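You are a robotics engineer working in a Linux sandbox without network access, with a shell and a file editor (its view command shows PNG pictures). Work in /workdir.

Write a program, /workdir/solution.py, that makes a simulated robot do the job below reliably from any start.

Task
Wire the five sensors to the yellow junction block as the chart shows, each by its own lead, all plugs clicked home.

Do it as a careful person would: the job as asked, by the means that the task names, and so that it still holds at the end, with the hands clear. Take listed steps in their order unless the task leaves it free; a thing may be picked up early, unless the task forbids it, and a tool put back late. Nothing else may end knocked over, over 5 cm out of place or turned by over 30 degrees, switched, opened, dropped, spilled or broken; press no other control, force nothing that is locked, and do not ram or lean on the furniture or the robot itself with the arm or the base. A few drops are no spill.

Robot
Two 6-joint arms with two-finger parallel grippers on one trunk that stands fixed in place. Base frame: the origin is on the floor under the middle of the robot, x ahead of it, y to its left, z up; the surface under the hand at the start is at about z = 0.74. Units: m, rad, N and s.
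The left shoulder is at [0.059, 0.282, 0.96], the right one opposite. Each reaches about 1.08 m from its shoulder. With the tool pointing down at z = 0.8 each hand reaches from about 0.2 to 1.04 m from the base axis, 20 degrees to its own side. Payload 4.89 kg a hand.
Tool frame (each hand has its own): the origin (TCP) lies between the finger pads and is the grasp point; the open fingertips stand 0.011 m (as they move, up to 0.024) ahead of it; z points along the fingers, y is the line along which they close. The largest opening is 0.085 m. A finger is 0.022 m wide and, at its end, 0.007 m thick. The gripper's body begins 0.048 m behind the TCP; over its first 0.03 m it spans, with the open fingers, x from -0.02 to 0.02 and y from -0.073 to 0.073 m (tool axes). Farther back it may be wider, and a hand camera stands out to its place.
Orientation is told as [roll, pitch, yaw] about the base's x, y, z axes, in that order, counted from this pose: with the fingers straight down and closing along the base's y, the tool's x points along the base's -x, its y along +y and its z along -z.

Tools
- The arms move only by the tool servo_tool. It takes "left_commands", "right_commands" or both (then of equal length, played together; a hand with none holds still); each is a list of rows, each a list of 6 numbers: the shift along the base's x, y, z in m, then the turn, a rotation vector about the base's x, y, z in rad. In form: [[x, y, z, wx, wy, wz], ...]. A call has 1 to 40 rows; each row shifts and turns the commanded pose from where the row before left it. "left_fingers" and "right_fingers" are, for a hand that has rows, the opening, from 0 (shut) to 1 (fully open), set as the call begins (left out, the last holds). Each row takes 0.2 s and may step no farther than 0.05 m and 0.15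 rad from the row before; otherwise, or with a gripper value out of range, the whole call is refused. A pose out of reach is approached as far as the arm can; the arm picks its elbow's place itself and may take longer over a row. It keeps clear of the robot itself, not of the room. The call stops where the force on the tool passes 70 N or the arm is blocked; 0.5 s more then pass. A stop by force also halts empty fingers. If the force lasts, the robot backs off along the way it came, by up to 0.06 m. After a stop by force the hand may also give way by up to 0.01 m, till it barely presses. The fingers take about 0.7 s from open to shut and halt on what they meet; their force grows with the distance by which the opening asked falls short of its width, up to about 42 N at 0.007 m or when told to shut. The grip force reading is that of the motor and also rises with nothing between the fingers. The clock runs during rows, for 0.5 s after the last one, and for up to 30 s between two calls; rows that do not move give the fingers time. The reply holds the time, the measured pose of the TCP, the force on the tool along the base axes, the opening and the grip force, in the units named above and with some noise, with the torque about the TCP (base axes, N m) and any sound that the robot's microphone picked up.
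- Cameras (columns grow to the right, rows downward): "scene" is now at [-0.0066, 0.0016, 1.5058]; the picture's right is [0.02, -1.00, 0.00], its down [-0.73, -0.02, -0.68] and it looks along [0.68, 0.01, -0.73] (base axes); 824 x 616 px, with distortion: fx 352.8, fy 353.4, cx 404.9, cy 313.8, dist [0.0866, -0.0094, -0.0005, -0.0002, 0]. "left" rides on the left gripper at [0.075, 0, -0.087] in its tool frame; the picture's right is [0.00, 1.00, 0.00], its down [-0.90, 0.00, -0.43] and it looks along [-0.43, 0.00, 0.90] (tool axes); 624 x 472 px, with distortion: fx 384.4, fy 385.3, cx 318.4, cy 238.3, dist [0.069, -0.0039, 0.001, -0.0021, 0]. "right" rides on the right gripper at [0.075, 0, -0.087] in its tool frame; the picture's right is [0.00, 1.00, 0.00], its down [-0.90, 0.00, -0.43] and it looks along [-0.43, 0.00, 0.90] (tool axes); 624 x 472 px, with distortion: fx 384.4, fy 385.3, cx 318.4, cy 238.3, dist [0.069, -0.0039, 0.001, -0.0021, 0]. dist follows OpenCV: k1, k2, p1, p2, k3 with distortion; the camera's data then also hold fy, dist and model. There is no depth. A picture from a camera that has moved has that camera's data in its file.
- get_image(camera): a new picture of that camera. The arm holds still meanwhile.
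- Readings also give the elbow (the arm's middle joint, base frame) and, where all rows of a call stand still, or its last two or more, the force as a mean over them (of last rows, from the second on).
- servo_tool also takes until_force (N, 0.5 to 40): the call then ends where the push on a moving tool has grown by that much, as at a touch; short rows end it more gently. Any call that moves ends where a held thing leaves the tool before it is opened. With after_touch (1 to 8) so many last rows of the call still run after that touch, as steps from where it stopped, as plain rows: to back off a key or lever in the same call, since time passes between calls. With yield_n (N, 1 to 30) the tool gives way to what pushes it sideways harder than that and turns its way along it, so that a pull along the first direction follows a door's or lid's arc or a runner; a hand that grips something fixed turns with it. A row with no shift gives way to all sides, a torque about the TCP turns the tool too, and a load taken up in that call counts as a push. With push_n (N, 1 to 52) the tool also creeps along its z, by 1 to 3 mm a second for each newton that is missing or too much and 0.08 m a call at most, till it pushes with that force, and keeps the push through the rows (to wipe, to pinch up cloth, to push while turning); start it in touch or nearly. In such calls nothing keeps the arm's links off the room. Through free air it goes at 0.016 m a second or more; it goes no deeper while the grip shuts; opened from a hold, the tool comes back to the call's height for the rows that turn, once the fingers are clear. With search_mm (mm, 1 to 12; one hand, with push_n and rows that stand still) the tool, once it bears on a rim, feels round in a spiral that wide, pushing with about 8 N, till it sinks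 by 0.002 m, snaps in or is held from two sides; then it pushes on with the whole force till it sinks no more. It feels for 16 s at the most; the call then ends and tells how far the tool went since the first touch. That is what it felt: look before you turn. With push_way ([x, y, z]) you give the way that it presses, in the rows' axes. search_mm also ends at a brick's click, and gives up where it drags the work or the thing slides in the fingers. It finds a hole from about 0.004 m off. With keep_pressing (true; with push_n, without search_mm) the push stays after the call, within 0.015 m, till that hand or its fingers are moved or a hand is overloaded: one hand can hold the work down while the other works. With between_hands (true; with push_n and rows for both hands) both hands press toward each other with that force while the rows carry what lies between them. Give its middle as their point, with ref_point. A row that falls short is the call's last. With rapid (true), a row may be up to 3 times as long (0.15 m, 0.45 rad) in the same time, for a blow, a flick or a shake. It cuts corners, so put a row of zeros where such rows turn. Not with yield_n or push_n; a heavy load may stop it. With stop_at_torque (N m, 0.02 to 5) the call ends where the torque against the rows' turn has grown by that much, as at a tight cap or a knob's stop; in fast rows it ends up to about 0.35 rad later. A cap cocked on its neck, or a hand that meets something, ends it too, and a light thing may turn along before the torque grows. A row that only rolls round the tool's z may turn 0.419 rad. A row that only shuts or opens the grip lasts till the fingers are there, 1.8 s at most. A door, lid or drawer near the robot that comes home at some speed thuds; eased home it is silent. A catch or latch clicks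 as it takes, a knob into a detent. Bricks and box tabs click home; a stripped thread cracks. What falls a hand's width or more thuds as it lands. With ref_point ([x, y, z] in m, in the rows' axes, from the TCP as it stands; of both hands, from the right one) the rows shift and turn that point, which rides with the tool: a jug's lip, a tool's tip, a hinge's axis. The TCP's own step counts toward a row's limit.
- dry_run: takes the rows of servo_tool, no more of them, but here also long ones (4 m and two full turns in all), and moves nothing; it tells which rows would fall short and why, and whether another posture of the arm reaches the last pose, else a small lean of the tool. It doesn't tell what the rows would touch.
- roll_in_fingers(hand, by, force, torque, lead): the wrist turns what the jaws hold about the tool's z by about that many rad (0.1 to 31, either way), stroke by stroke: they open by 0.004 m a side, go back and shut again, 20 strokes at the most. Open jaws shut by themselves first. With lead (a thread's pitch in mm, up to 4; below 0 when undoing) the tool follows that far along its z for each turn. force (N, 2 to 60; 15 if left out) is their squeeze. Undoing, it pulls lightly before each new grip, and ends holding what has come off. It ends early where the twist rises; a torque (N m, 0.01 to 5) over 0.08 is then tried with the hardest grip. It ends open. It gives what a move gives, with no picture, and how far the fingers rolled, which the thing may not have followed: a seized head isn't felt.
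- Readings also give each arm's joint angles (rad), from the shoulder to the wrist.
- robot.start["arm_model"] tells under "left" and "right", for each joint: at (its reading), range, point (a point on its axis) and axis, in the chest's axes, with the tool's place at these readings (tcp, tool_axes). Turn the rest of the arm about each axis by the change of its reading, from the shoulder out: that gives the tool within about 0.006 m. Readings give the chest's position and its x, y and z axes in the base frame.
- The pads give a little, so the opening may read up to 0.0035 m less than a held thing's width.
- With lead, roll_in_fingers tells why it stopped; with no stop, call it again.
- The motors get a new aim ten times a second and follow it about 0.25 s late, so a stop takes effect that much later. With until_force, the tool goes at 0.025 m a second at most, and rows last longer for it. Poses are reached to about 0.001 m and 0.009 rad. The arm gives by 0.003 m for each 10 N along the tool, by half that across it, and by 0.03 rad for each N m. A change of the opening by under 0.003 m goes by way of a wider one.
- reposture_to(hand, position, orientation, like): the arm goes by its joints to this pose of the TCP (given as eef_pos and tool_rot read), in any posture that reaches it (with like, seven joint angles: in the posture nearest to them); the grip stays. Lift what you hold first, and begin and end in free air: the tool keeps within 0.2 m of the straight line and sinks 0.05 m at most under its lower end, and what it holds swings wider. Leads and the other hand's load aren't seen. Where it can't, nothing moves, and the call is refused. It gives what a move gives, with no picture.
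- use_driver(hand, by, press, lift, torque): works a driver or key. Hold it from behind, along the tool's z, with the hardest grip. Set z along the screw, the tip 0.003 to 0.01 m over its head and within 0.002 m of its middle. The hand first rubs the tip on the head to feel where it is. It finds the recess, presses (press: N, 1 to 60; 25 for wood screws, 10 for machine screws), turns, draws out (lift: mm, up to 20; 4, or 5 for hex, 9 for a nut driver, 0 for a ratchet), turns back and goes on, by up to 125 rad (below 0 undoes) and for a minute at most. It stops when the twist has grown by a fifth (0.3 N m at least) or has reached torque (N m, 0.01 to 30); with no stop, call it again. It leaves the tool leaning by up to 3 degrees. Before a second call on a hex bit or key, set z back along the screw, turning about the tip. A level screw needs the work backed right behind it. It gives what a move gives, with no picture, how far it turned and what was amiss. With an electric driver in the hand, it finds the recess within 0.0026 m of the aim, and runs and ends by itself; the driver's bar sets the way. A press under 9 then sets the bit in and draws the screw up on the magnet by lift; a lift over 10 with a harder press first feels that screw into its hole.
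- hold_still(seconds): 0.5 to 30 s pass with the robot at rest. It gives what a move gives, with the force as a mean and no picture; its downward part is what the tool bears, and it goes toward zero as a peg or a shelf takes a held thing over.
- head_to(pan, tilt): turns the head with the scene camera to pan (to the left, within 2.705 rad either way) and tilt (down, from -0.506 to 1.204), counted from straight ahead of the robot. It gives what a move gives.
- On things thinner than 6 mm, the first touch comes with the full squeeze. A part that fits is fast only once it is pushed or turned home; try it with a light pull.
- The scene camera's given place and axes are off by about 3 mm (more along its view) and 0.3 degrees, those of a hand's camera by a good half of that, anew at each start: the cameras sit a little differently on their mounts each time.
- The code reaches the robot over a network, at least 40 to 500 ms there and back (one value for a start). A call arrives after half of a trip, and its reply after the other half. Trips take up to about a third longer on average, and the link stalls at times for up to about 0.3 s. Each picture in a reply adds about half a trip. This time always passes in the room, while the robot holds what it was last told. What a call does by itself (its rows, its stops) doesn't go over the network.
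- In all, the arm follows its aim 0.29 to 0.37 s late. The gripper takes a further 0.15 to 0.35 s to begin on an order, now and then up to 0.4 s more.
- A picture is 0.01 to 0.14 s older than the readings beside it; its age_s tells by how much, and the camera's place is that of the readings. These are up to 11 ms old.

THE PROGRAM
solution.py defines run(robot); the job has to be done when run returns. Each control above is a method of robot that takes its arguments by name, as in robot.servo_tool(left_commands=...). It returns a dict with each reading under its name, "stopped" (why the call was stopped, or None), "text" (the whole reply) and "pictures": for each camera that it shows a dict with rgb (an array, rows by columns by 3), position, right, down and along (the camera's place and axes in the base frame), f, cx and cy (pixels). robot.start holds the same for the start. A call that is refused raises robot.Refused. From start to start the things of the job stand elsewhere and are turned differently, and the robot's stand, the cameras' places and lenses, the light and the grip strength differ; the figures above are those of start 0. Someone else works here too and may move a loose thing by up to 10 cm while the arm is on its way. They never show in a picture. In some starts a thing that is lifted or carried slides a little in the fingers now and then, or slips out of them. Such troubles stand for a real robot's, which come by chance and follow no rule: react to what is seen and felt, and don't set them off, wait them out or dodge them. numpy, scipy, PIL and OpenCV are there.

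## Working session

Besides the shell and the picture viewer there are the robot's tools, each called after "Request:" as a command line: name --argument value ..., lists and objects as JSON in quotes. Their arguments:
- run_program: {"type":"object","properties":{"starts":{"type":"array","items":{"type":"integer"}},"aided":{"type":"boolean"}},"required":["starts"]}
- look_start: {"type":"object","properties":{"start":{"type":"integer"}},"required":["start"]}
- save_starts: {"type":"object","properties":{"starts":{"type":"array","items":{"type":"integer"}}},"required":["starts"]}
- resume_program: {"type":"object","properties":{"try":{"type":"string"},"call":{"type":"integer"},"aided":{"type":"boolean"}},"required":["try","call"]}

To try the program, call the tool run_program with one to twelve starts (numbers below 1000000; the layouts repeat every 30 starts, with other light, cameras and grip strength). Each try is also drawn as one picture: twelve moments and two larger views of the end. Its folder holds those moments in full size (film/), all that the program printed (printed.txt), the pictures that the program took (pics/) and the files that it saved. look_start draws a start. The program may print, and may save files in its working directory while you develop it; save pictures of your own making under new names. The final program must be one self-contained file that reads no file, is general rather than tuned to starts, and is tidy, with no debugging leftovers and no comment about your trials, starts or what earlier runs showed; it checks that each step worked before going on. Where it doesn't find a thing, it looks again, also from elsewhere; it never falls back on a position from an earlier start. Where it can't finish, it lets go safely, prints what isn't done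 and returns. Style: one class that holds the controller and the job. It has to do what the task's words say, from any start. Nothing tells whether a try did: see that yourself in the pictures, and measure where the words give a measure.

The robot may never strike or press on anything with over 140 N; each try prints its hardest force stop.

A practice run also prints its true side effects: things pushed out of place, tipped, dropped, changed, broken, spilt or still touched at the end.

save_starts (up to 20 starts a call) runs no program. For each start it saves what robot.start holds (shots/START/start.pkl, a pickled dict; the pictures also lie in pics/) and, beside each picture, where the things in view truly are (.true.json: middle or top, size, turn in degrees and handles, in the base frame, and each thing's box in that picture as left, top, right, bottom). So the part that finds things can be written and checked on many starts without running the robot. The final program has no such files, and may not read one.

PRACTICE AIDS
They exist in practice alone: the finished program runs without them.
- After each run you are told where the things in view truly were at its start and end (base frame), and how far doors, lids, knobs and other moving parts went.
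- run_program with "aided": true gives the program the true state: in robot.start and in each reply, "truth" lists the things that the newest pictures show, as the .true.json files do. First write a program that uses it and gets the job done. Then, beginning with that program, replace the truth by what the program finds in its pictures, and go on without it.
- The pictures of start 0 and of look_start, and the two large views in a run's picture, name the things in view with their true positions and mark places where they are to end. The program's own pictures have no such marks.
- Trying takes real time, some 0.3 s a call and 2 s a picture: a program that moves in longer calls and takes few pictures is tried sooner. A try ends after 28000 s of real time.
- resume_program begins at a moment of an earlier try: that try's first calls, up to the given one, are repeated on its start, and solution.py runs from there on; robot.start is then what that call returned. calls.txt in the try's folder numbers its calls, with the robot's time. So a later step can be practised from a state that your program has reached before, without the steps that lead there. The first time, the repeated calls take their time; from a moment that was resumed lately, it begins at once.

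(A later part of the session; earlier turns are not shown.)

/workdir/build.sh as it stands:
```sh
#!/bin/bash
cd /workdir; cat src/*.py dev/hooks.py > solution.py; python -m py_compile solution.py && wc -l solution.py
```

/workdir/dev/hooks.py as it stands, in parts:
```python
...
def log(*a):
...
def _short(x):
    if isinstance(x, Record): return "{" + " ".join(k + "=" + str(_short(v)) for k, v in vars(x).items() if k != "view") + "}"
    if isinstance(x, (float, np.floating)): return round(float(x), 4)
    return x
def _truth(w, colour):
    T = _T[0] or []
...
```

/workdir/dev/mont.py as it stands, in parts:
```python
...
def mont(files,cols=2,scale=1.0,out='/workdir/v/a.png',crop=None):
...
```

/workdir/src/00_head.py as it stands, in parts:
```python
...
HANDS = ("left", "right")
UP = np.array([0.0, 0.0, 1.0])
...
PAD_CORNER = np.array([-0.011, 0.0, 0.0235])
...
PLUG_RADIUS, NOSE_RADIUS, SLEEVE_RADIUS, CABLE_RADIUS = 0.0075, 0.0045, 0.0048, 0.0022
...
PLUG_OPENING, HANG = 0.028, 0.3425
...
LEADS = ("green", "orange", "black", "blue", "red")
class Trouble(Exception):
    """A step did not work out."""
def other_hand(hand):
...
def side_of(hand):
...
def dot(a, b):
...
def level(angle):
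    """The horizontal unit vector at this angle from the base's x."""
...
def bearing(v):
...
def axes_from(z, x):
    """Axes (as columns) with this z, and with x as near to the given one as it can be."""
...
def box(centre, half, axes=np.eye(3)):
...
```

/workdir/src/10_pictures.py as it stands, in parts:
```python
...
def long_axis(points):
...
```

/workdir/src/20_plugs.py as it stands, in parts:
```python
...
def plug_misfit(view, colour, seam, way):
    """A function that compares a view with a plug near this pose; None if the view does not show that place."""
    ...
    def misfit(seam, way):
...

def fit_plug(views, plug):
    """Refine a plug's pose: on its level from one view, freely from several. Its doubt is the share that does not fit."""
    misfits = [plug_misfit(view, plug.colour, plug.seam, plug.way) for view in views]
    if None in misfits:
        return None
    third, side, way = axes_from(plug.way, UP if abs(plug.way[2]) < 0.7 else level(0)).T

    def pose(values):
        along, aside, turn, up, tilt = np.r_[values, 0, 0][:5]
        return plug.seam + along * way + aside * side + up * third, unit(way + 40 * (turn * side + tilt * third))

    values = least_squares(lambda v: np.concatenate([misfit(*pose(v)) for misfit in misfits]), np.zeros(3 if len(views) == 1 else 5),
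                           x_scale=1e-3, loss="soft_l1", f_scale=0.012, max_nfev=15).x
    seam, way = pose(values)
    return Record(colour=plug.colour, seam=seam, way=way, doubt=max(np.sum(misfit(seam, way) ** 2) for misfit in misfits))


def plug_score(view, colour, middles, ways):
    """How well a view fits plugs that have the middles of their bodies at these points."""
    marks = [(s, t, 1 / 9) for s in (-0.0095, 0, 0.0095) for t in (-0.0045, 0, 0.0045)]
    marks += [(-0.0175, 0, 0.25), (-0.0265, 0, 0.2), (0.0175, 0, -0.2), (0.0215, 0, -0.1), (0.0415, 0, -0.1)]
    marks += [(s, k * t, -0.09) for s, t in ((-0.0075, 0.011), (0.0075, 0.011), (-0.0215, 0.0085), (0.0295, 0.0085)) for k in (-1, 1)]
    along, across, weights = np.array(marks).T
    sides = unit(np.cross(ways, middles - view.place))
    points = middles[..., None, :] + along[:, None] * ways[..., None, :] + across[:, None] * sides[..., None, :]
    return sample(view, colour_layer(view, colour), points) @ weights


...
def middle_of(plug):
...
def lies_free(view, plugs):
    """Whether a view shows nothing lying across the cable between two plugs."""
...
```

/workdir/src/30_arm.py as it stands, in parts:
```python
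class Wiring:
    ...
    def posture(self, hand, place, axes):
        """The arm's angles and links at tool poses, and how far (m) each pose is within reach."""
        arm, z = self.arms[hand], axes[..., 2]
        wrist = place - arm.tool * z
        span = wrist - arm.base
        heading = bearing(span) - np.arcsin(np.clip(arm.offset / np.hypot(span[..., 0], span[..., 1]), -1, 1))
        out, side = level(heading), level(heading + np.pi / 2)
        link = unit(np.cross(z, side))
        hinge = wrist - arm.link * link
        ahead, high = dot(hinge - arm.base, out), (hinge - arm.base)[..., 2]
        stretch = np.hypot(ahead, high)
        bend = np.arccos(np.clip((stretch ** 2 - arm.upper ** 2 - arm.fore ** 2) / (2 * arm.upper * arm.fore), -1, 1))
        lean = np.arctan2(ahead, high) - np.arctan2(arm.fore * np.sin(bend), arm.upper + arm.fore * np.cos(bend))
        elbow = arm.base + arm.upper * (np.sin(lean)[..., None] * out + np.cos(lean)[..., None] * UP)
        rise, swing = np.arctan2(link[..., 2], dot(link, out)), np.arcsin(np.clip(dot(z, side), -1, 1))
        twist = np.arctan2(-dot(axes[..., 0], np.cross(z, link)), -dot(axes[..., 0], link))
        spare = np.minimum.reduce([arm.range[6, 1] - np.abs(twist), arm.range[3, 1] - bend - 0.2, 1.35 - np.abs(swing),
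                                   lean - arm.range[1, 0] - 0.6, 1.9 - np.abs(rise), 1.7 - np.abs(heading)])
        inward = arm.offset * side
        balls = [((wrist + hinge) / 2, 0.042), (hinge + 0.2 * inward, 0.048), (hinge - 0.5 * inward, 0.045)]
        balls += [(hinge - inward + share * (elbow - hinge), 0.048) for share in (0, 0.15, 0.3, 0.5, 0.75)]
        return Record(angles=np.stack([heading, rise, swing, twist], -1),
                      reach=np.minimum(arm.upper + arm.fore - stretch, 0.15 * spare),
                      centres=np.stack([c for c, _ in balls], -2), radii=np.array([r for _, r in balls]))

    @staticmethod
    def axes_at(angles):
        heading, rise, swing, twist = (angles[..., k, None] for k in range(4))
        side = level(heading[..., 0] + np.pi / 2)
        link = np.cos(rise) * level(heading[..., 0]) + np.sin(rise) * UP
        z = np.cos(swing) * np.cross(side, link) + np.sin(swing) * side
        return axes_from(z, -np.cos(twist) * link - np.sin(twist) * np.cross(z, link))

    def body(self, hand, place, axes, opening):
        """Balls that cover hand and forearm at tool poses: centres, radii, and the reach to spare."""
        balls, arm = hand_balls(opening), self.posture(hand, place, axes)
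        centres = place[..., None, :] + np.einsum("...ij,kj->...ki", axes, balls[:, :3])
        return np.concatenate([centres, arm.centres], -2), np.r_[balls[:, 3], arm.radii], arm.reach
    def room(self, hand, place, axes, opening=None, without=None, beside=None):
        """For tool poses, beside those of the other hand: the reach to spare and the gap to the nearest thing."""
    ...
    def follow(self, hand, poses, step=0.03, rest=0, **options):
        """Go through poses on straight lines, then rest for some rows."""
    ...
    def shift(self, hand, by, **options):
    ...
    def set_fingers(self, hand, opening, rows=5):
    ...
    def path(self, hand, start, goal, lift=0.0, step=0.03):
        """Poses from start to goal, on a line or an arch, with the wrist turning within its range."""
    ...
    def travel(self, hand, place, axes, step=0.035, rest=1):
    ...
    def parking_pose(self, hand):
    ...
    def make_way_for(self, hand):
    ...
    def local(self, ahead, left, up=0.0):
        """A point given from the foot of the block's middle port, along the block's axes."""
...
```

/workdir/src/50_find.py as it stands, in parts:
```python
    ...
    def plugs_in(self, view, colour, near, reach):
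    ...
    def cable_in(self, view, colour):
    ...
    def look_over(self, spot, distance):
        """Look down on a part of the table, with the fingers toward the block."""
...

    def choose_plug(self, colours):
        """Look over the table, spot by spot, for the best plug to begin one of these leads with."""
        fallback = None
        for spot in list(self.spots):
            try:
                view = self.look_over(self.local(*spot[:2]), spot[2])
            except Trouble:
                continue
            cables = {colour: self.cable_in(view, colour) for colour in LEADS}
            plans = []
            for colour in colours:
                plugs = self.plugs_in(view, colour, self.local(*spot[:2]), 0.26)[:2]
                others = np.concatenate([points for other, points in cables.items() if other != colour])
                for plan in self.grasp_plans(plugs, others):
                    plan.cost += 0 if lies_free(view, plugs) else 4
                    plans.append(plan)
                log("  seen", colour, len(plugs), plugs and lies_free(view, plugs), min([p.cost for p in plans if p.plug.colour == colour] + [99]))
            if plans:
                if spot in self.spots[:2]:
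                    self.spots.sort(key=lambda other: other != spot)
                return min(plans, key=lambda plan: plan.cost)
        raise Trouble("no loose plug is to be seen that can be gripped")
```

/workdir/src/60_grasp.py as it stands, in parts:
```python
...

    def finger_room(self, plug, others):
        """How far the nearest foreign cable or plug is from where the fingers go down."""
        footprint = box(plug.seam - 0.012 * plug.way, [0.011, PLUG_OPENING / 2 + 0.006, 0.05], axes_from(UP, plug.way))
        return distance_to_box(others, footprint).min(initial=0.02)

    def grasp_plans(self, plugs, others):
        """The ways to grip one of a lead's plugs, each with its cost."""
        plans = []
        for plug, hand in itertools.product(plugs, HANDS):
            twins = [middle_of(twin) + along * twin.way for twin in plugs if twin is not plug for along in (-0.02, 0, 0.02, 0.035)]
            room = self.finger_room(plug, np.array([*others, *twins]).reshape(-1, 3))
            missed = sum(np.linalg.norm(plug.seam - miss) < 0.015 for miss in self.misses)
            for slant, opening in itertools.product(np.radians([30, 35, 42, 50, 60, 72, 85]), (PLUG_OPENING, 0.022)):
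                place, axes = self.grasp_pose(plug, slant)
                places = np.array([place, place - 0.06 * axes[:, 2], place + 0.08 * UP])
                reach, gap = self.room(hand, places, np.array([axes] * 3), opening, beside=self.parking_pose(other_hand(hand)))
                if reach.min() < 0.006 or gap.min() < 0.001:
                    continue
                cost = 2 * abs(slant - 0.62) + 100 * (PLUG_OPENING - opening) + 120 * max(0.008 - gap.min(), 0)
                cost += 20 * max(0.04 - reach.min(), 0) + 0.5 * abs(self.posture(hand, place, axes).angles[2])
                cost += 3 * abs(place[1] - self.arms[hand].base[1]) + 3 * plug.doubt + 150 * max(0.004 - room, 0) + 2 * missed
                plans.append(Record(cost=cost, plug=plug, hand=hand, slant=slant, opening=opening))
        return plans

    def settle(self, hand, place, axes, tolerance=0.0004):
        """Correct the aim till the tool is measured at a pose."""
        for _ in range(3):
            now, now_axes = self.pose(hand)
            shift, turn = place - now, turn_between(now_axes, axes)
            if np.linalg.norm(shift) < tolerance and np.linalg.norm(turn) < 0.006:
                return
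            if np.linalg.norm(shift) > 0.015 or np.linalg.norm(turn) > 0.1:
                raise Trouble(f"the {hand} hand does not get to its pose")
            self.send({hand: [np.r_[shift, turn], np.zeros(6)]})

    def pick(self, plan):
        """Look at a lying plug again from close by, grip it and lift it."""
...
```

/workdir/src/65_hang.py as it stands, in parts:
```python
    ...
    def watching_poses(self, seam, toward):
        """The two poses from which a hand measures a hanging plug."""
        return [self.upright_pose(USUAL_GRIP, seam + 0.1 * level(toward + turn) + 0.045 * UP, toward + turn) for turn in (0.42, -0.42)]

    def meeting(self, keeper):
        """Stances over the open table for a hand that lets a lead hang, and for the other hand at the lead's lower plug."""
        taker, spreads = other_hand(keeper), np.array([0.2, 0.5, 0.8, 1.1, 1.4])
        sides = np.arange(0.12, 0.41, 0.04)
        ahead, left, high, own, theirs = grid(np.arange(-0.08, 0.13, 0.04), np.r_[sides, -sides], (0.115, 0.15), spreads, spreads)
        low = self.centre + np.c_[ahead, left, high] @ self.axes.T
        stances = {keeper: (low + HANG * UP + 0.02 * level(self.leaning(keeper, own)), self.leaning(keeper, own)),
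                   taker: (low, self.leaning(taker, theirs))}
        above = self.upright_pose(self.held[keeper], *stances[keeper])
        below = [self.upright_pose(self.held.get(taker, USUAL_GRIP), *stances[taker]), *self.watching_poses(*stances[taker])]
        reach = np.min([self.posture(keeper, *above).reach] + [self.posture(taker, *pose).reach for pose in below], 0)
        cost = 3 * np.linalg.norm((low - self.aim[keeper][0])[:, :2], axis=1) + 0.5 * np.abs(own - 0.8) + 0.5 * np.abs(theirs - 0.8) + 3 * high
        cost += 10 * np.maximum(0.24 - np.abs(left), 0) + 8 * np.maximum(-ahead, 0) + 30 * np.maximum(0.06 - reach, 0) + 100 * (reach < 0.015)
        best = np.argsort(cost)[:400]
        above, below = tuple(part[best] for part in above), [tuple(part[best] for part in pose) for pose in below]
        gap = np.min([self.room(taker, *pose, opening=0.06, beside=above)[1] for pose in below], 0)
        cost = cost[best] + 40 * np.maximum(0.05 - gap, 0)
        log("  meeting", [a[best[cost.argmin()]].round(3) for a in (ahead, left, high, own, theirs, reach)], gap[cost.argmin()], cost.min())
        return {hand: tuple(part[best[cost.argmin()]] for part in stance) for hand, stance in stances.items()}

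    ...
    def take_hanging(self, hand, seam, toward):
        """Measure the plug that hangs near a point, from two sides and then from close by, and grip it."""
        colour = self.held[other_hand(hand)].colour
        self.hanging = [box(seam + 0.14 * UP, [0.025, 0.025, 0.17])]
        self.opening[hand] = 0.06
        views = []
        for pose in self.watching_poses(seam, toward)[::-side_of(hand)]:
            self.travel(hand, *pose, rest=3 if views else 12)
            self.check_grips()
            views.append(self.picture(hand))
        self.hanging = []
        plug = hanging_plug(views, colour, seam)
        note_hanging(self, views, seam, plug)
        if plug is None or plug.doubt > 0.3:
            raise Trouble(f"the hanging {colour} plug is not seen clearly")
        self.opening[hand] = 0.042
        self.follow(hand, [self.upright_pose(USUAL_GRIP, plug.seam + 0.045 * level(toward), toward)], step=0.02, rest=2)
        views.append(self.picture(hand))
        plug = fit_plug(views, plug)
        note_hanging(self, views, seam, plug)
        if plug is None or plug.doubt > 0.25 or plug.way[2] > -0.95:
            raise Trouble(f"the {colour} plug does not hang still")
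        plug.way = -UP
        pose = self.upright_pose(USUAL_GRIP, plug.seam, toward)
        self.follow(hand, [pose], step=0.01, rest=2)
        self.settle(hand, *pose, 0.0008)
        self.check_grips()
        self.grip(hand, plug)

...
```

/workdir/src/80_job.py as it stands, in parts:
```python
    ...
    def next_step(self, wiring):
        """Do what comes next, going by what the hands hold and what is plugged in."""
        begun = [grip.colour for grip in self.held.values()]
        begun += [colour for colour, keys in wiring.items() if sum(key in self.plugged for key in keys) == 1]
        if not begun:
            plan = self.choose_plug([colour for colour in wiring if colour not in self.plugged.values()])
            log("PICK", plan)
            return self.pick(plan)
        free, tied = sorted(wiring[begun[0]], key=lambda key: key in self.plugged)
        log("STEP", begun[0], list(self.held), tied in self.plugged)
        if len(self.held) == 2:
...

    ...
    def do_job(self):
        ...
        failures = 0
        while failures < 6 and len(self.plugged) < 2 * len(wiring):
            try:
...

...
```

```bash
exec(open('/workdir/dev/load.py').read())
import cv2
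from cam import Cam
def world(n):
    w=Wiring(Fake(n)); st=w.reading
    v=w.view_of("scene",st['pictures']['scene'])
    px=blobs(colour_layer(v,"yellow")>0.5,150)[0]; P=at_height(v,px,0.74+0.7*BLOCK_HEIGHT); m=P.mean(0)
    c=np.array([round((m[0]-0.016+0.008)/0.05)*0.05+0.016,round(m[1]/0.05)*0.05,0.74]); w.centre=c
    w.sockets={(k,i):c+[a,(2-i)*0.056,h] for k,a,h in (("port",0,0.032),("sensor",0.134,0.062)) for i in range(5)}
    foot=c+[0.134,0,0]
    w.solids=[box(w.local(-0.006,0,0.016),[0.026,0.147,0.016]),box(foot+UP*0.031,[0.018,0.138,0.031]),box(foot+[0.036,0,0.015],[0.018,0.152,0.015])]
    w.chart=[box(w.local(0.36,0,0.13),[0.06,0.32,0.14])]
    w.aim={h:w.parking_pose(h) for h in HANDS}
    T={}
    for cam in ('scene','left','right'):
        for t in json.load(open(f'/workdir/shots/{n}/pics/000_{cam}.true.json'))['things']: T[(t['name'],tuple(t['centre']))]=t
    plugs={}
    for t in T.values():
        if t['name'].endswith('plug'):
            way=level(np.radians(t['yaw']+90)); cen=np.array(t['centre'])
            if way[1]*(cen[1]-c[1])>0: way=-way
            plugs.setdefault(t['name'][:-5],[]).append(Record(colour=t['name'][:-5],seam=np.r_[cen[:2],0.7475]+0.006*way,way=way,doubt=0.05))
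    return w,plugs
if __name__=='__main__':
  out=[]
  def log(*a): out.append(a)
  for n in range(30):
    w,plugs=world(n); line=f"{n} {w.centre[:2].round(2)}"
    for c,ps in plugs.items():
        plans=w.grasp_plans(ps,np.zeros((0,3)))
        if not plans: line+=f" | {c} NONE {[(p.seam-w.centre)[:2].round(3) for p in ps]}"; continue
        p=min(plans,key=lambda p:p.cost)
        place,axes=w.grasp_pose(p.plug,p.slant)
        w.held={p.hand:Record(seam=(p.plug.seam-place)@axes,way=p.plug.way@axes)}; w.aim[p.hand]=(place,axes)
        w.meeting(p.hand); m=out[-1]; w.held={}; w.aim={h:w.parking_pose(h) for h in HANDS}
        line+=f" | {c[:3]} {p.hand[0]}{np.degrees(p.slant):.0f}{'n' if p.opening<0.025 else ''} {m[1][0]:.2f},{m[1][1]:.2f} r{m[1][5]*100:.0f} g{m[2]*100:.0f}"
    print(line)
EOF
cd dev; time python t5.py
```

```text
1366 solution.py
0 [0.72 0.  ] | gre l35 0.00,0.24 r13 g10 | ora r35 0.04,-0.24 r10 g10 | bla l50 0.08,0.24 r7 g9 | blu r35 0.00,-0.24 r13 g10 | red l35 0.00,0.24 r13 g10
1 [0.62 0.  ] | gre l35 0.00,0.24 r13 g10 | ora r35 0.08,-0.28 r11 g11 | bla l35 0.12,0.24 r11 g9 | blu r35 0.00,-0.24 r13 g10 | red l35 0.04,0.24 r13 g10
2 [ 0.77 -0.05] | gre l35 0.00,0.24 r13 g10 | ora r35 0.00,-0.24 r6 g10 | bla l72 0.08,0.24 r6 g9 | blu r35 0.00,-0.24 r6 g10 | red l35 0.00,0.24 r13 g10
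3 [0.62 0.05] | gre l35 0.00,0.24 r12 g10 | ora r35 0.12,-0.24 r14 g9 | bla l35 0.08,0.24 r10 g9 | blu r35 0.00,-0.24 r13 g10 | red l35 0.04,0.28 r10 g12
4 [0.62 0.05] | gre l35 0.00,0.24 r12 g10 | ora r35 0.12,-0.24 r14 g9 | bla l35 0.12,0.24 r8 g9 | blu r35 0.00,-0.24 r13 g10 | red l35 0.04,0.24 r12 g10
5 [ 0.77 -0.1 ] | gre l35 0.00,0.24 r13 g10 | ora r35 0.00,-0.20 r5 g9 | bla l35 0.08,0.24 r9 g9 | blu r35 -0.04,-0.24 r5 g10 | red l35 0.00,0.24 r13 g10
6 [ 0.57 -0.1 ] | gre l35 0.00,0.28 r11 g10 | ora r35 0.12,-0.24 r7 g9 | bla l35 0.12,0.24 r13 g9 | blu r50 0.00,-0.24 r7 g10 | red l35 0.00,0.24 r10 g10
7 [0.62 0.  ] | gre l35 0.00,0.28 r12 g12 | ora r35 0.08,-0.24 r13 g9 | bla l35 0.12,0.24 r11 g9 | blu r35 0.00,-0.24 r13 g10 | red l35 0.00,0.32 r12 g12
8 [ 0.67 -0.1 ] | gre l35 0.00,0.24 r13 g10 | ora r35 0.04,-0.24 r6 g10 | bla l35 0.08,0.24 r13 g9 | blu r35 0.00,-0.24 r9 g10 | red l35 0.00,0.24 r13 g10
9 [0.72 0.05] | gre l35 0.00,0.24 r9 g10 | ora r35 0.12,-0.24 r7 g9 | bla l35 0.04,0.24 r6 g10 | blu r35 0.00,-0.24 r14 g10 | red l35 0.00,0.24 r9 g10
10 [ 0.67 -0.05] | gre l35 0.00,0.24 r14 g10 | ora r35 0.00,-0.24 r12 g10 | bla l35 0.08,0.24 r14 g9 | blu r35 0.00,-0.24 r12 g10 | red l35 0.00,0.24 r14 g10
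11 [0.77 0.  ] | gre l35 0.00,0.28 r6 g12 | ora r35 0.04,-0.24 r6 g10 | bla l72 0.04,0.24 r6 g9 | blu r35 0.00,-0.24 r9 g10 | red l35 0.04,0.24 r6 g10
12 [0.72 0.05] | gre l35 0.00,0.24 r9 g10 | ora r35 0.08,-0.24 r10 g9 | bla l35 0.04,0.24 r6 g10 | blu r35 0.00,-0.24 r14 g10 | red l35 0.00,0.28 r6 g12
13 [0.77 0.05] | gre l35 0.00,0.24 r6 g10 | ora r35 0.08,-0.24 r6 g9 | black NONE [array([0.054, 0.122]), array([0.102, 0.121])] | blu r35 0.00,-0.24 r13 g10 | red l35 0.00,0.24 r6 g10
14 [0.57 0.  ] | gre l35 0.00,0.24 r12 g10 | ora r35 0.12,-0.28 r12 g10 | bla l35 0.08,0.32 r11 g12 | blu r35 0.00,-0.24 r12 g10 | red l35 0.08,0.24 r13 g9
15 [ 0.72 -0.05] | gre l35 0.00,0.24 r14 g10 | ora r35 0.04,-0.24 r6 g10 | bla l35 0.12,0.24 r7 g9 | blu r35 0.00,-0.24 r9 g10 | red l35 0.00,0.24 r14 g10
16 [0.62 0.05] | gre l35 0.00,0.24 r12 g10 | ora r35 0.12,-0.24 r14 g9 | bla l35 0.12,0.24 r8 g9 | blu r35 0.00,-0.24 r13 g10 | red l35 0.00,0.24 r12 g10
17 [0.67 0.05] | gre l35 0.00,0.24 r12 g10 | ora r35 0.04,-0.28 r13 g11 | black NONE [array([0.046, 0.101]), array([0.094, 0.103])] | blu r35 0.00,-0.24 r14 g10 | red l35 0.04,0.28 r7 g12
18 [ 0.57 -0.05] | gre l35 0.00,0.24 r11 g10 | ora r35 0.12,-0.24 r11 g9 | bla l35 0.08,0.24 r14 g9 | blu l35 0.04,-0.24 r5 g10 | red l35 0.00,0.24 r11 g10
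19 [0.57 0.  ] | gre r35 0.08,0.24 r6 g11 | ora r35 0.00,-0.32 r11 g11 | bla l35 0.12,0.28 r12 g10 | blu r35 0.00,-0.24 r12 g10 | red l35 0.08,0.24 r13 g9
20 [0.72 0.  ] | gre l35 0.00,0.24 r13 g10 | ora r35 0.04,-0.28 r7 g11 | bla l35 0.08,0.24 r7 g9 | blu r35 0.00,-0.24 r13 g10 | red l35 0.00,0.28 r10 g12
21 [0.67 0.05] | gre l35 0.00,0.24 r12 g10 | ora r35 0.12,-0.24 r11 g9 | bla l35 0.08,0.24 r7 g9 | blu r35 0.00,-0.28 r13 g11 | red l35 0.08,0.24 r7 g9
22 [0.77 0.05] | gre l35 0.00,0.24 r6 g10 | ora r35 0.00,-0.24 r13 g10 | bla l35 0.00,0.24 r6 g10 | blu r35 0.00,-0.24 r13 g10 | red l35 0.00,0.24 r6 g10
23 [ 0.57 -0.05] | gre r35 0.12,0.24 r6 g11 | ora r35 0.04,-0.24 r12 g10 | bla l35 0.12,0.24 r14 g9 | blu r85 0.08,-0.24 r6 g8 | red l35 0.00,0.28 r12 g11
24 [0.62 0.1 ] | gre l35 0.00,0.24 r11 g10 | ora r35 0.12,-0.24 r13 g9 | bla l35 0.08,0.24 r7 g9 | blu r35 0.04,-0.24 r13 g10 | red l35 0.00,0.24 r11 g10
25 [0.77 0.05] | gre l35 0.00,0.24 r6 g10 | ora r35 0.04,-0.28 r7 g11 | bla l85 0.00,0.24 r6 g8 | blu r35 0.00,-0.24 r13 g10 | red l35 0.00,0.24 r6 g10
26 [ 0.77 -0.05] | gre l35 0.00,0.28 r10 g12 | ora r35 0.00,-0.24 r6 g10 | bla l42 0.08,0.24 r6 g9 | blu r35 0.00,-0.24 r6 g10 | red l35 0.04,0.28 r7 g12
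27 [ 0.67 -0.1 ] | gre l35 0.00,0.24 r13 g10 | ora r35 0.04,-0.24 r6 g10 | bla l35 0.08,0.24 r13 g9 | blu r35 0.00,-0.24 r9 g10 | red l35 0.04,0.24 r13 g10
28 [0.77 0.05] | gre l35 0.00,0.24 r6 g10 | ora r35 0.08,-0.24 r6 g9 | bla l72 0.00,0.24 r6 g9 | blu r35 0.00,-0.24 r13 g10 | red l35 0.00,0.24 r6 g10
29 [0.67 0.  ] | gre l35 0.00,0.24 r13 g10 | ora r35 0.04,-0.28 r11 g11 | bla l42 0.12,0.24 r8 g9 | blu r35 0.00,-0.24 r13 g10 | red l35 0.08,0.24 r11 g9
real	2m23.933s
user	1m21.690s
sys	0m1.571s
```

Request:
run_program --starts '[0,5,18,24]' --aided true

```text
start 0: the program ran to its end; ended at 228 s after 86 calls; force stops 0; side effects: black lead a is still touched; picture: runs/020_start0/film.png
truly, at the start (base frame, m): green lead middle [0.666, 0.263, 0.743]; green plug middle [0.606, 0.153, 0.747], turned 155.0 degrees; green plug middle [0.65, 0.133, 0.747], turned -24.0 degrees; orange lead middle [0.733, -0.331, 0.743]; orange plug middle [0.723, -0.202, 0.747], turned -6.0 degrees; orange plug middle [0.771, -0.208, 0.747], turned -6.0 degrees; black lead middle [0.933, 0.364, 0.743]; black plug middle [0.868, 0.254, 0.747], turned 160.0 degrees; black plug middle [0.913, 0.237, 0.747], turned -20.0 degrees; blue lead middle [0.574, -0.32, 0.743]; blue plug middle [0.626, -0.202, 0.747], turned -35.0 degrees; blue plug middle [0.666, -0.23, 0.747], turned -34.0 degrees; red lead middle [0.769, 0.327, 0.743]; red plug middle [0.691, 0.225, 0.747], turned 153.0 degrees; red plug middle [0.734, 0.203, 0.747], turned -27.0 degrees
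truly, at the end (base frame, m): green lead middle [0.666, 0.263, 0.743]; green plug middle [0.606, 0.153, 0.747], turned 155.0 degrees; green plug middle [0.65, 0.133, 0.747], turned -24.0 degrees; orange lead middle [0.733, -0.331, 0.743]; orange plug middle [0.723, -0.202, 0.747], turned -6.0 degrees; black lead middle [0.73, 0.345, 1.082]; black plug middle [0.702, 0.333, 1.205], turned 138.0 degrees; black plug middle [0.746, 0.338, 0.859], turned 51.0 degrees; blue plug middle [0.626, -0.202, 0.747], turned -35.0 degrees; blue plug middle [0.666, -0.23, 0.747], turned -34.0 degrees; red lead middle [0.769, 0.327, 0.743]; red plug middle [0.691, 0.225, 0.747], turned 153.0 degrees; red plug middle [0.734, 0.203, 0.747], turned -27.0 degrees
plugged 0 t 227.6

start 5: the program ran to its end; ended at 504 s after 197 calls; force stops 0; side effects: black lead a is still touched; picture: runs/020_start5/film.png
truly, at the start (base frame, m): green lead middle [0.672, 0.23, 0.743]; green plug middle [0.676, 0.102, 0.747], turned -168.0 degrees; green plug middle [0.723, 0.112, 0.747], turned 13.0 degrees; orange lead middle [0.916, -0.437, 0.743]; orange plug middle [0.87, -0.317, 0.747], turned 11.0 degrees; orange plug middle [0.917, -0.308, 0.747], turned 11.0 degrees; black lead middle [0.906, 0.249, 0.743]; black plug middle [0.864, 0.128, 0.747], turned 171.0 degrees; black plug middle [0.912, 0.121, 0.747], turned -8.0 degrees; blue lead middle [0.679, -0.466, 0.743]; blue plug middle [0.732, -0.349, 0.747], turned -35.0 degrees; blue plug middle [0.772, -0.377, 0.747], turned 145.0 degrees; red lead middle [0.793, 0.234, 0.743]; red plug middle [0.766, 0.108, 0.747], turned 179.0 degrees; red plug middle [0.814, 0.107, 0.747], turned -1.0 degrees
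truly, at the end (base frame, m): green plug middle [0.767, -0.155, 0.789], turned 94.0 degrees; green plug middle [0.9, 0.012, 0.819], turned 135.0 degrees; black lead middle [0.782, 0.285, 1.084]; black plug middle [0.755, 0.272, 1.207], turned 137.0 degrees; black plug middle [0.798, 0.279, 0.861], turned 55.0 degrees; red plug middle [0.766, -0.1, 0.789], turned 138.0 degrees
plugged 4 t 503.7

start 18: the program ran to its end; ended at 237 s after 84 calls; force stops 0; side effects: black lead a is still touched; picture: runs/020_start18/film.png
truly, at the start (base frame, m): green lead middle [0.476, 0.303, 0.744]; green plug middle [0.426, 0.184, 0.747], turned 168.0 degrees; green plug middle [0.473, 0.175, 0.747], turned 170.0 degrees; orange lead middle [0.702, -0.403, 0.743]; orange plug middle [0.681, -0.276, 0.747], turned -1.0 degrees; orange plug middle [0.729, -0.277, 0.747], turned -1.0 degrees; black lead middle [0.677, 0.318, 0.743]; black plug middle [0.649, 0.193, 0.747], turned 178.0 degrees; black plug middle [0.697, 0.191, 0.747], turned -2.0 degrees; blue lead middle [0.389, -0.292, 0.74]; blue plug middle [0.428, -0.169, 0.747], turned -29.0 degrees; blue plug middle [0.47, -0.193, 0.747], turned -29.0 degrees; red lead middle [0.514, 0.283, 0.745]; red plug middle [0.55, 0.16, 0.747], turned 25.0 degrees; red plug middle [0.592, 0.181, 0.747], turned 27.0 degrees; wiring chart middle [0.886, 0.052, 0.873], turned -89.0 degrees
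truly, at the end (base frame, m): green lead middle [0.476, 0.303, 0.744]; green plug middle [0.426, 0.184, 0.747], turned 168.0 degrees; green plug middle [0.473, 0.175, 0.747], turned 170.0 degrees; black lead middle [0.576, 0.376, 1.083]; black plug middle [0.55, 0.365, 1.205], turned 132.0 degrees; black plug middle [0.593, 0.37, 0.859], turned 58.0 degrees; blue lead middle [0.389, -0.292, 0.74]; blue plug middle [0.428, -0.169, 0.747], turned -29.0 degrees; blue plug middle [0.47, -0.193, 0.747], turned -29.0 degrees; red lead middle [0.514, 0.283, 0.745]; red plug middle [0.55, 0.16, 0.747], turned 25.0 degrees; red plug middle [0.592, 0.181, 0.747], turned 27.0 degrees
plugged 0 t 236.4

start 24: the program ran to its end; ended at 490 s after 201 calls; force stops 0; side effects: black lead b is still touched; picture: runs/020_start24/film.png
truly, at the start (base frame, m): green lead middle [0.471, 0.348, 0.743]; green plug middle [0.47, 0.22, 0.747], turned -170.0 degrees; green plug middle [0.518, 0.229, 0.747], turned 11.0 degrees; orange lead middle [0.692, -0.253, 0.743]; orange plug middle [0.705, -0.125, 0.747], turned -16.0 degrees; orange plug middle [0.751, -0.139, 0.747], turned -16.0 degrees; black lead middle [0.697, 0.447, 0.744]; black plug middle [0.712, 0.323, 0.747], turned 20.0 degrees; black plug middle [0.762, 0.331, 0.747], turned 18.0 degrees; blue lead middle [0.617, -0.247, 0.743]; blue plug middle [0.601, -0.12, 0.747], turned -3.0 degrees; blue plug middle [0.649, -0.123, 0.747], turned 176.0 degrees; red lead middle [0.635, 0.434, 0.744]; red plug middle [0.607, 0.309, 0.747], turned 178.0 degrees; red plug middle [0.656, 0.307, 0.747], turned -1.0 degrees
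truly, at the end (base frame, m): green lead middle [0.736, 0.112, 0.821]; green plug middle [0.617, 0.045, 0.789], turned 90.0 degrees; green plug middle [0.75, 0.212, 0.819], turned 132.0 degrees; black lead middle [0.625, 0.407, 1.081]; black plug middle [0.641, 0.417, 0.858], turned -51.0 degrees; black plug middle [0.604, 0.391, 1.204], turned -46.0 degrees; blue lead middle [0.617, -0.247, 0.743]; blue plug middle [0.601, -0.12, 0.747], turned -3.0 degrees; red lead middle [0.731, 0.093, 0.834]; red plug middle [0.616, 0.1, 0.789], turned 140.0 degrees
plugged 4 t 490.1
```

```bash
cd /workdir; sed -n '5,$p' runs/020_start24/log.txt | cut -c1-170 | grep -v "seen\|leaning" | head -70; python - <<'EOF'
import pickle,sys
sys.path.insert(0,'dev')
from mont import mont
ims=[]
for s in (0,18,24):
    H=pickle.load(open(f'runs/020_start{s}/hang.pkl','rb'))
    ims+=[v.rgb[...,::-1].copy() for v in H[-1]['views']]
mont(ims,3,0.7)
EOF
```

```text
  61.0 c21 PICK {cost=3.3403 plug={colour=green seam=[0.5173 0.2219 0.7481] way=[ 0.1812 -0.9834  0.    ] doubt=0.0576} hand=left slant=0.6109 opening=0.028}
  72.4 c23   fit green err [-1.2 -0.9  1.1] tilt 90.0 90 doubt 0.0778
  80.3 c27   down [-0.0007 -0.0006  0.0002] [-1.1 -0.5  0.8] False
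  82.9 c28   grip left 0.0149 30.7 {colour=green seam=[-0.0009 -0.      0.0271] way=[ 0.5735 -0.      0.8192] sound=True failures=0}
  82.9 c29   held grip [-0.9 -0.1  0.6] tilt 90.0 90 width 0.0149
  85.1 c30 STEP green ['left'] False
  85.1 c30   meeting [np.float64(0.0), np.float64(0.24), np.float64(0.115), np.float64(0.8), np.float64(0.8), np.float64(0.114)] 0.1047 0.7621
 108.9 c37   hang off [21. 24.  0.] err [ 0.3 -0.1 -0. ] tilt 5.0 2 doubt 0.0982
 112.2 c39   hang off [21. 24.  0.] err [-0.2 -0.3 -0.2] tilt 9.5 2 doubt 0.1061
 121.5 c44   grip right 0.0142 31.2 {colour=green seam=[ 0.0032 -0.      0.0266] way=[ 0.572  -0.      0.8202] sound=True failures=0}
 121.5 c45   held grip [-0.6 -0.7  0.2] tilt 0.1 2 width 0.0142
 121.5 c45 STEP green ['left', 'right'] False
 130.9 c49   held over [-0.8  0.3  0.1] tilt 0.2 0 width 0.0149
 139.3 c54   touch 0.0027 [0.1 0.6 0. ]
 143.3 c55   push True 0.0153 [-0.2  0.8  0.8] [-0.      0.0008]
 144.8 c56   pull True 0.0153 0.0152 [-1.   0.2 -2. ]
 152.3 c61 STEP green ['right'] True
 159.7 c65   held over [-0.9 -0.4  0. ] tilt 0.2 2 width 0.0142
 168.2 c70   touch 0.0061 [-0.6  1.1  4.5]
 172.6 c71   push True 0.0125 [0.6 0.9 2. ] [ 0.0001 -0.0003]
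 176.4 c74   pull True 0.0124 0.0123 [-0.8  0.2 -0.6]
 187.9 c79 PICK {cost=4.8482 plug={colour=red seam=[0.6556 0.2993 0.7481] way=[-0.0136 -0.9999  0.    ] doubt=0.0357} hand=left slant=0.6109 opening=0.028}
 197.8 c81   fit red err [-0.5 -0.5  1.1] tilt 90.0 90 doubt 0.0603
 204.6 c84   down [-0.     -0.0002  0.0008] [ 0.3  0.5 -0.5] False
 206.9 c85   grip left 0.0149 30.5 {colour=red seam=[-0.0014 -0.      0.0277] way=[ 0.5735 -0.      0.8192] sound=True failures=0}
 206.9 c86   held grip [-0.4  0.5 -0.4] tilt 90.0 90 width 0.0149
 209.1 c87 STEP red ['left'] False
 209.1 c87   meeting [np.float64(0.04), np.float64(0.24), np.float64(0.115), np.float64(0.8), np.float64(0.8), np.float64(0.092)] 0.0973 0.3915
 231.3 c94   hang off [ 1. 25.  1.] err [-4.4 -6.8  0.6] tilt 9.1 3 doubt 0.1501
 234.5 c96   hang off [-0. 24.  1.] err [-15.5  -7.5   0.1] tilt 16.3 3 doubt 0.6664
 234.5 c96 TROUBLE the red plug does not hang still
 237.2 c97 STEP red ['left'] False
 241.9 c98   meeting [np.float64(0.0), np.float64(0.28), np.float64(0.115), np.float64(0.8), np.float64(0.8), np.float64(0.082)] 0.1307 0.4037
 258.9 c105   hang off [17. 32. -1.] err [ 0.1 -0.4 -0.2] tilt 8.8 3 doubt 0.0869
 262.2 c107   hang off [16. 31. -1.] err [-0.3 -0.5 -0.4] tilt 12.4 3 doubt 0.0884
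 269.2 c110   grip right 0.0148 30.8 {colour=red seam=[ 0.0024 -0.      0.0253] way=[0.5712 0.     0.8208] sound=True failures=0}
 269.2 c111   held grip [-1.7 -0.   0.9] tilt 0.3 2 width 0.0148
 269.2 c111 STEP red ['left', 'right'] False
 279.5 c115   held over [-1.5 -0.   0.9] tilt 0.1 2 width 0.0148
 288.0 c120   touch 0.0049 [-2.3 -1.4  4.5]
 292.8 c121   push True 0.0126 [-1.9  0.   3.4] [-0.0002 -0.0003]
 295.4 c123   pull True 0.0125 0.0124 [-1.4  0.1 -0.6]
 299.3 c125 STEP red ['left'] True
 308.1 c129   held over [-1.1  0.3  0.1] tilt 0.2 0 width 0.0149
 316.6 c134   touch 0.0054 [-0.7 -0.2  4. ]
 321.8 c135   push True 0.0185 [-3.3 -0.5 21.6] [0.0005 0.0014]
 326.9 c139   pull True 0.0186 0.0186 [0.1 3.2 0.5]
 338.0 c146 PICK {cost=1.5893 plug={colour=black seam=[0.7974 0.3201 0.7481] way=[ 0.9954 -0.0961  0.    ] doubt=0.1109} hand=left slant=0.733 opening=0.028}
 351.6 c149   fit black err [-1.1 -3.   0.1] tilt 90.0 90 doubt 0.1794
 351.6 c150    !  ['left hand out of reach, approached as far as the arm can: row 5 (row 5: joint 6 at its end (1 is at the shoulder); short by 0.009 m and 0.017 rad)']
 358.0 c152    !  ['left hand out of reach, approached as far as the arm can: row 1 (row 1: joint 6 at its end (1 is at the shoulder); short by 0.004 m and 0.035 rad)']
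 362.2 c154   down [0.0004 0.0017 0.    ] [ 0.2  0.1 -0.6] False
 364.7 c155   grip left 0.0147 30.5 {colour=black seam=[0.0006 0.     0.0271] way=[ 0.6656 -0.      0.7463] sound=False failures=0}
 364.7 c156   held grip [-0.  -0.4  0.1] tilt 90.0 90 width 0.0147
 367.0 c157 STEP black ['left'] False
 367.0 c157   meeting [np.float64(0.08), np.float64(0.24), np.float64(0.115), np.float64(0.8), np.float64(0.8), np.float64(0.067)] 0.0735 0.5889
 391.2 c164   hang off [31. 44. -5.] err [ 3.   2.  -0.3] tilt 31.3 2 doubt 0.419
 393.8 c165 STEP black ['left'] False
 398.2 c166   meeting [np.float64(0.04), np.float64(0.28), np.float64(0.115), np.float64(0.8), np.float64(0.8), np.float64(0.059)] 0.1128 0.4351
 415.3 c173   hang off [24. 42. -6.] err [ 0.9  1.1 -0.1] tilt 8.8 3 doubt 0.5309
 417.7 c174 STEP black ['left'] False
 422.3 c175   meeting [np.float64(0.0), np.float64(0.28), np.float64(0.115), np.float64(0.8), np.float64(0.8), np.float64(0.082)] 0.1307 0.4356
 439.5 c182   hang off [21. 41. -8.] err [ 1.2  0.5 -1.5] tilt 16.6 3 doubt 0.5376
 442.1 c183 STEP black ['left'] False
 446.8 c184   meeting [np.float64(0.0), np.float64(0.28), np.float64(0.115), np.float64(0.8), np.float64(0.8), np.float64(0.082)] 0.1307 0.4577
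 463.7 c191   hang off [22. 40. -6.] err [ 0.7  0.3 -0.7] tilt 5.8 2 doubt 0.5097
 466.0 c192 STEP black ['left'] False
 470.6 c193   meeting [np.float64(0.0), np.float64(0.28), np.float64(0.115), np.float64(0.8), np.float64(0.8), np.float64(0.082)] 0.1307 0.4577
 487.7 c200   hang off [25. 38. -4.] err [ 1.1  0.8 -0.4] tilt 5.0 2 doubt 0.4717
```

View /workdir/v/a.png

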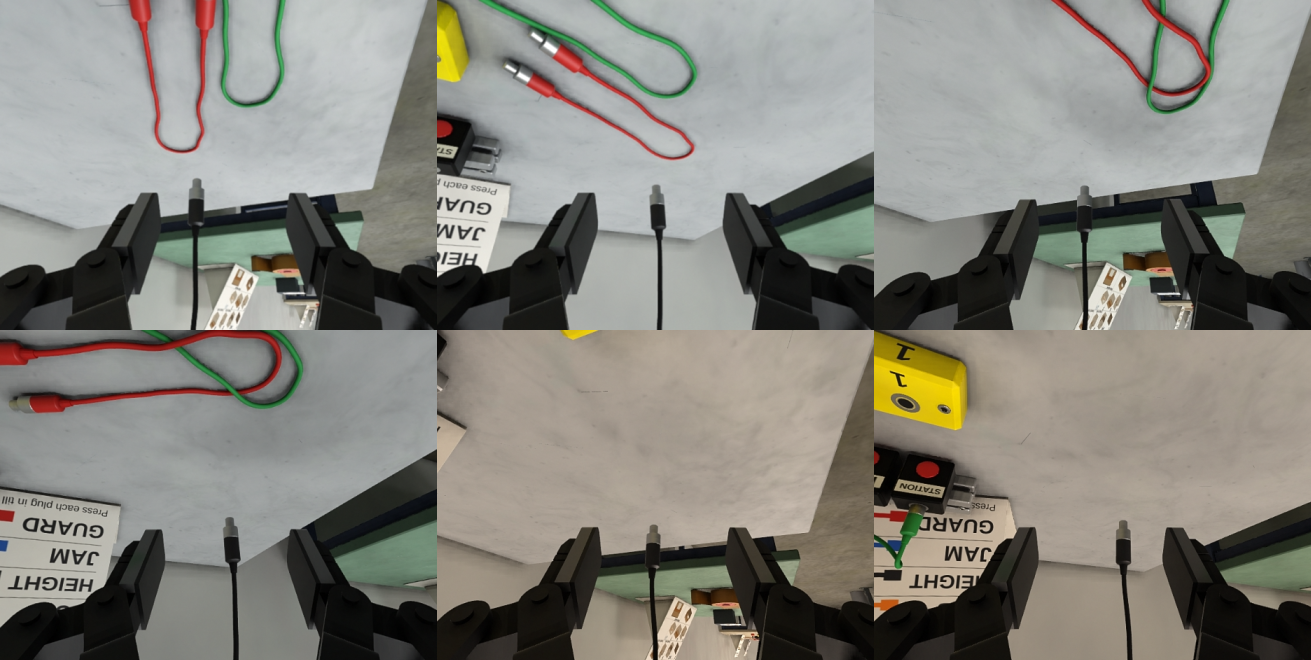

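```bash
cd /workdir; python - <<'EOF'
p='src/20_plugs.py'; s=open(p).read()
a=s.index('def fit_plug'); b=s.index('def plug_score')
s=s[:a]+'''def fit_plug(views, plug):
    """Refine the place of a plug that hangs, or the place and turn of one that lies. Its doubt is the share that does not fit."""
    misfits = [plug_misfit(view, plug.colour, plug.seam, plug.way) for view in views]
    if None in misfits:
        return None

    def pose(values):
        if plug.way[2] < -0.7:
            return plug.seam + values, plug.way
        return plug.seam + values * [1, 1, 0], level(bearing(plug.way) + 40 * values[2])

    values = least_squares(lambda v: np.concatenate([misfit(*pose(v)) for misfit in misfits]), np.zeros(3),
                           x_scale=1e-3, loss="soft_l1", f_scale=0.012, max_nfev=15).x
    seam, way = pose(values)
    return Record(colour=plug.colour, seam=seam, way=way, doubt=max(np.sum(misfit(seam, way) ** 2) for misfit in misfits))


'''+s[b:]
open(p,'w').write(s)

p='src/30_arm.py'; s=open(p).read()
s=s.replace("arm.range[6, 1] - np.abs(twist),","arm.range[6, 1] - np.abs(twist) - 0.06,")
open(p,'w').write(s)

p='src/65_hang.py'; s=open(p).read()
s=s.replace("seam + 0.1 * level(toward + turn) + 0.045 * UP","seam + 0.09 * level(toward + turn) + 0.12 * UP")
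s=s.replace("(0.115, 0.15), spreads","(0.1, 0.14), spreads")
s=s.replace("rest=3 if views else 12","rest=3 if views else 25")
s=s.replace("plug.seam + 0.045 * level(toward), toward)","plug.seam + 0.04 * level(toward) + 0.085 * UP, toward)")
s=s.replace(" or plug.way[2] > -0.95:",":").replace("        plug.way = -UP\n","")
s=s.replace("self.follow(hand, [pose], step=0.01, rest=2)","self.follow(hand, [(pose[0] + 0.03 * level(toward) + 0.015 * UP, pose[1]), pose], step=0.012, rest=2)")
open(p,'w').write(s)

p='src/50_find.py'; s=open(p).read()
a=s.index('    def choose_plug')
s=s[:a]+'''    def fetch_lead(self, colours):
        """Look over the table, spot by spot, and lift one of these leads by a plug; or pull one to where that can be done."""
        for spot in list(self.spots):
            try:
                view = self.look_over(self.local(*spot[:2]), spot[2])
            except Trouble:
                continue
            cables = {colour: self.cable_in(view, colour) for colour in LEADS}
            plans = []
            for colour in colours:
                plugs = self.plugs_in(view, colour, self.local(*spot[:2]), 0.26)[:2]
                others = np.concatenate([points for other, points in cables.items() if other != colour])
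                options = self.grasp_plans(plugs, others) + self.drag_plans(colour, plugs, cables[colour], others)
                for plan in options:
                    plan.cost += 0 if plugs and lies_free(view, plugs) else 5
                plans += options
                log("  seen", colour, len(plugs), plugs and lies_free(view, plugs), len(cables[colour]), min([p.cost for p in options] + [99]))
            if plans:
                if spot in self.spots[:2]:
                    self.spots.sort(key=lambda other: other != spot)
                plan = min(plans, key=lambda plan: plan.cost)
                log("FETCH", plan)
                return plan.act(plan)
        raise Trouble("no loose lead is to be seen within reach")
'''
open(p,'w').write(s)

p='src/60_grasp.py'; s=open(p).read()
s=s.replace("plans.append(Record(cost=cost, plug=plug, hand=hand, slant=slant, opening=opening))","plans.append(Record(act=self.pick, cost=cost, plug=plug, hand=hand, slant=slant, opening=opening))")
s=s.replace('''    def finger_room(self, plug, others):
        """How far the nearest foreign cable or plug is from where the fingers go down."""
        footprint = box(plug.seam - 0.012 * plug.way, [0.011, PLUG_OPENING / 2 + 0.006, 0.05], axes_from(UP, plug.way))
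''','''    @staticmethod
    def finger_room(middle, way, others):
        """How far the nearest foreign cable or plug is from where the fingers go down."""
        footprint = box(middle, [0.011, PLUG_OPENING / 2 + 0.006, 0.05], axes_from(UP, way))
''')
s=s.replace("room = self.finger_room(plug, np.array([*others, *twins]).reshape(-1, 3))","room = self.finger_room(middle_of(plug), plug.way, np.array([*others, *twins]).reshape(-1, 3))")
s=s.replace('''    def settle(''','''    def drag_plans(self, colour, plugs, cable, others):
        """The ways to pinch a lead's cable and pull it to the open part of the table, each with its cost."""
        plans = []
        for point in cable[::max(len(cable) // 40, 1)] if plugs or len(cable) > 150 else []:
            middle, way = long_axis(cable[np.linalg.norm(cable - point, axis=1) < 0.02] + 1e-6 * np.random.rand(2, 1, 3)[0])
            around = cable[np.linalg.norm(cable - middle, axis=1) < 0.02] - middle
            if len(around) < 30 or np.ptp(around @ way) < 0.034 or np.ptp(around @ np.cross(UP, way)) > 0.01:
                continue
            hand = HANDS[int(dot(middle - self.centre, self.axes[:, 1]) < 0)]
            goal = self.local(0.03, 0.4 * side_of(hand), CABLE_RADIUS)
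            axes = axes_from(-UP, way * np.sign(dot(way, self.arms[hand].base - middle)))
            place = np.r_[middle[:2], self.table + PAD_CORNER[2]]
            reach, gap = self.room(hand, np.array([place, place + 0.06 * UP]), np.array([axes] * 2), PLUG_OPENING, beside=self.parking_pose(other_hand(hand)))
            if reach.min() < 0.01 or gap.min() < 0.005:
                continue
            cost = 7 + 150 * max(0.006 - self.finger_room(middle, way, others), 0) + 30 * max(0.15 - np.linalg.norm(goal - middle), 0)
            cost += 20 * min([abs(np.linalg.norm(plug.seam - middle) - 0.09) for plug in plugs] + [0.15])
            cost += 2 * sum(np.linalg.norm(middle - miss) < 0.04 for miss in self.misses)
            plans.append(Record(act=self.drag, cost=cost, colour=colour, hand=hand, place=place, axes=axes, pull=goal - middle))
        return plans

    def drag(self, plan):
        """Pinch a cable on the table, pull it along, and put it down again."""
        hand = plan.hand
        self.misses.append(plan.place - PAD_CORNER[2] * UP)
        self.make_way_for(hand)
        self.opening[hand] = PLUG_OPENING
        self.travel(hand, plan.place + 0.05 * UP, plan.axes)
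        self.follow(hand, [(plan.place + 0.006 * UP, plan.axes)], step=0.012, rest=1)
        self.shift(hand, -0.009 * UP, step=0.001, until_force=3)
        self.shift(hand, 0.0012 * UP)
        self.set_fingers(hand, 0.0, rows=6)
        pinched = 0.0005 < self.reading[hand + "_width"] < 0.007
        log("  pinch", self.reading[hand + "_width"], self.pose(hand)[0] - plan.place)
        if pinched:
            place = self.aim[hand][0]
            course = [place + 0.02 * UP, place + plan.pull + 0.02 * UP, place + plan.pull + 0.006 * UP]
            self.follow(hand, [(point, plan.axes) for point in course], step=0.012)
        self.set_fingers(hand, PLUG_OPENING)
        self.shift(hand, 0.06 * UP, step=0.015)
        if not pinched:
            raise Trouble(f"the {plan.colour} cable was not pinched")

    def settle(''')
s=s.replace('''            middle, way = long_axis(cable[np.linalg.norm(cable - point, axis=1) < 0.02] + 1e-6 * np.random.rand(2, 1, 3)[0])
            around = cable[np.linalg.norm(cable - middle, axis=1) < 0.02] - middle
            if len(around) < 30 or np.ptp(around @ way) < 0.034 or np.ptp(around @ np.cross(UP, way)) > 0.01:
                continue
''','''            piece = cable[np.linalg.norm(cable - point, axis=1) < 0.02]
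            if len(piece) < 30:
                continue
            middle, way = long_axis(piece)
            if np.ptp(piece @ way) < 0.034 or np.ptp(piece @ np.cross(UP, way)) > 0.01:
                continue
''')
open(p,'w').write(s)

p='src/80_job.py'; s=open(p).read()
s=s.replace('''            plan = self.choose_plug([colour for colour in wiring if colour not in self.plugged.values()])
            log("PICK", plan)
            return self.pick(plan)
''','''            return self.fetch_lead([colour for colour in wiring if colour not in self.plugged.values()])
''').replace("failures < 6","failures < 10")
open(p,'w').write(s)
p='dev/hooks.py'; s=open(p).read()
s=s.replace('if k != "view") + "}"','if k not in ("view", "act", "axes")) + "}"').replace("    return x\n","    if isinstance(x, list): return [_short(y) for y in x]\n    return x\n",1)
open(p,'w').write(s)
EOF
./build.sh
```

```text
1412 solution.py
```

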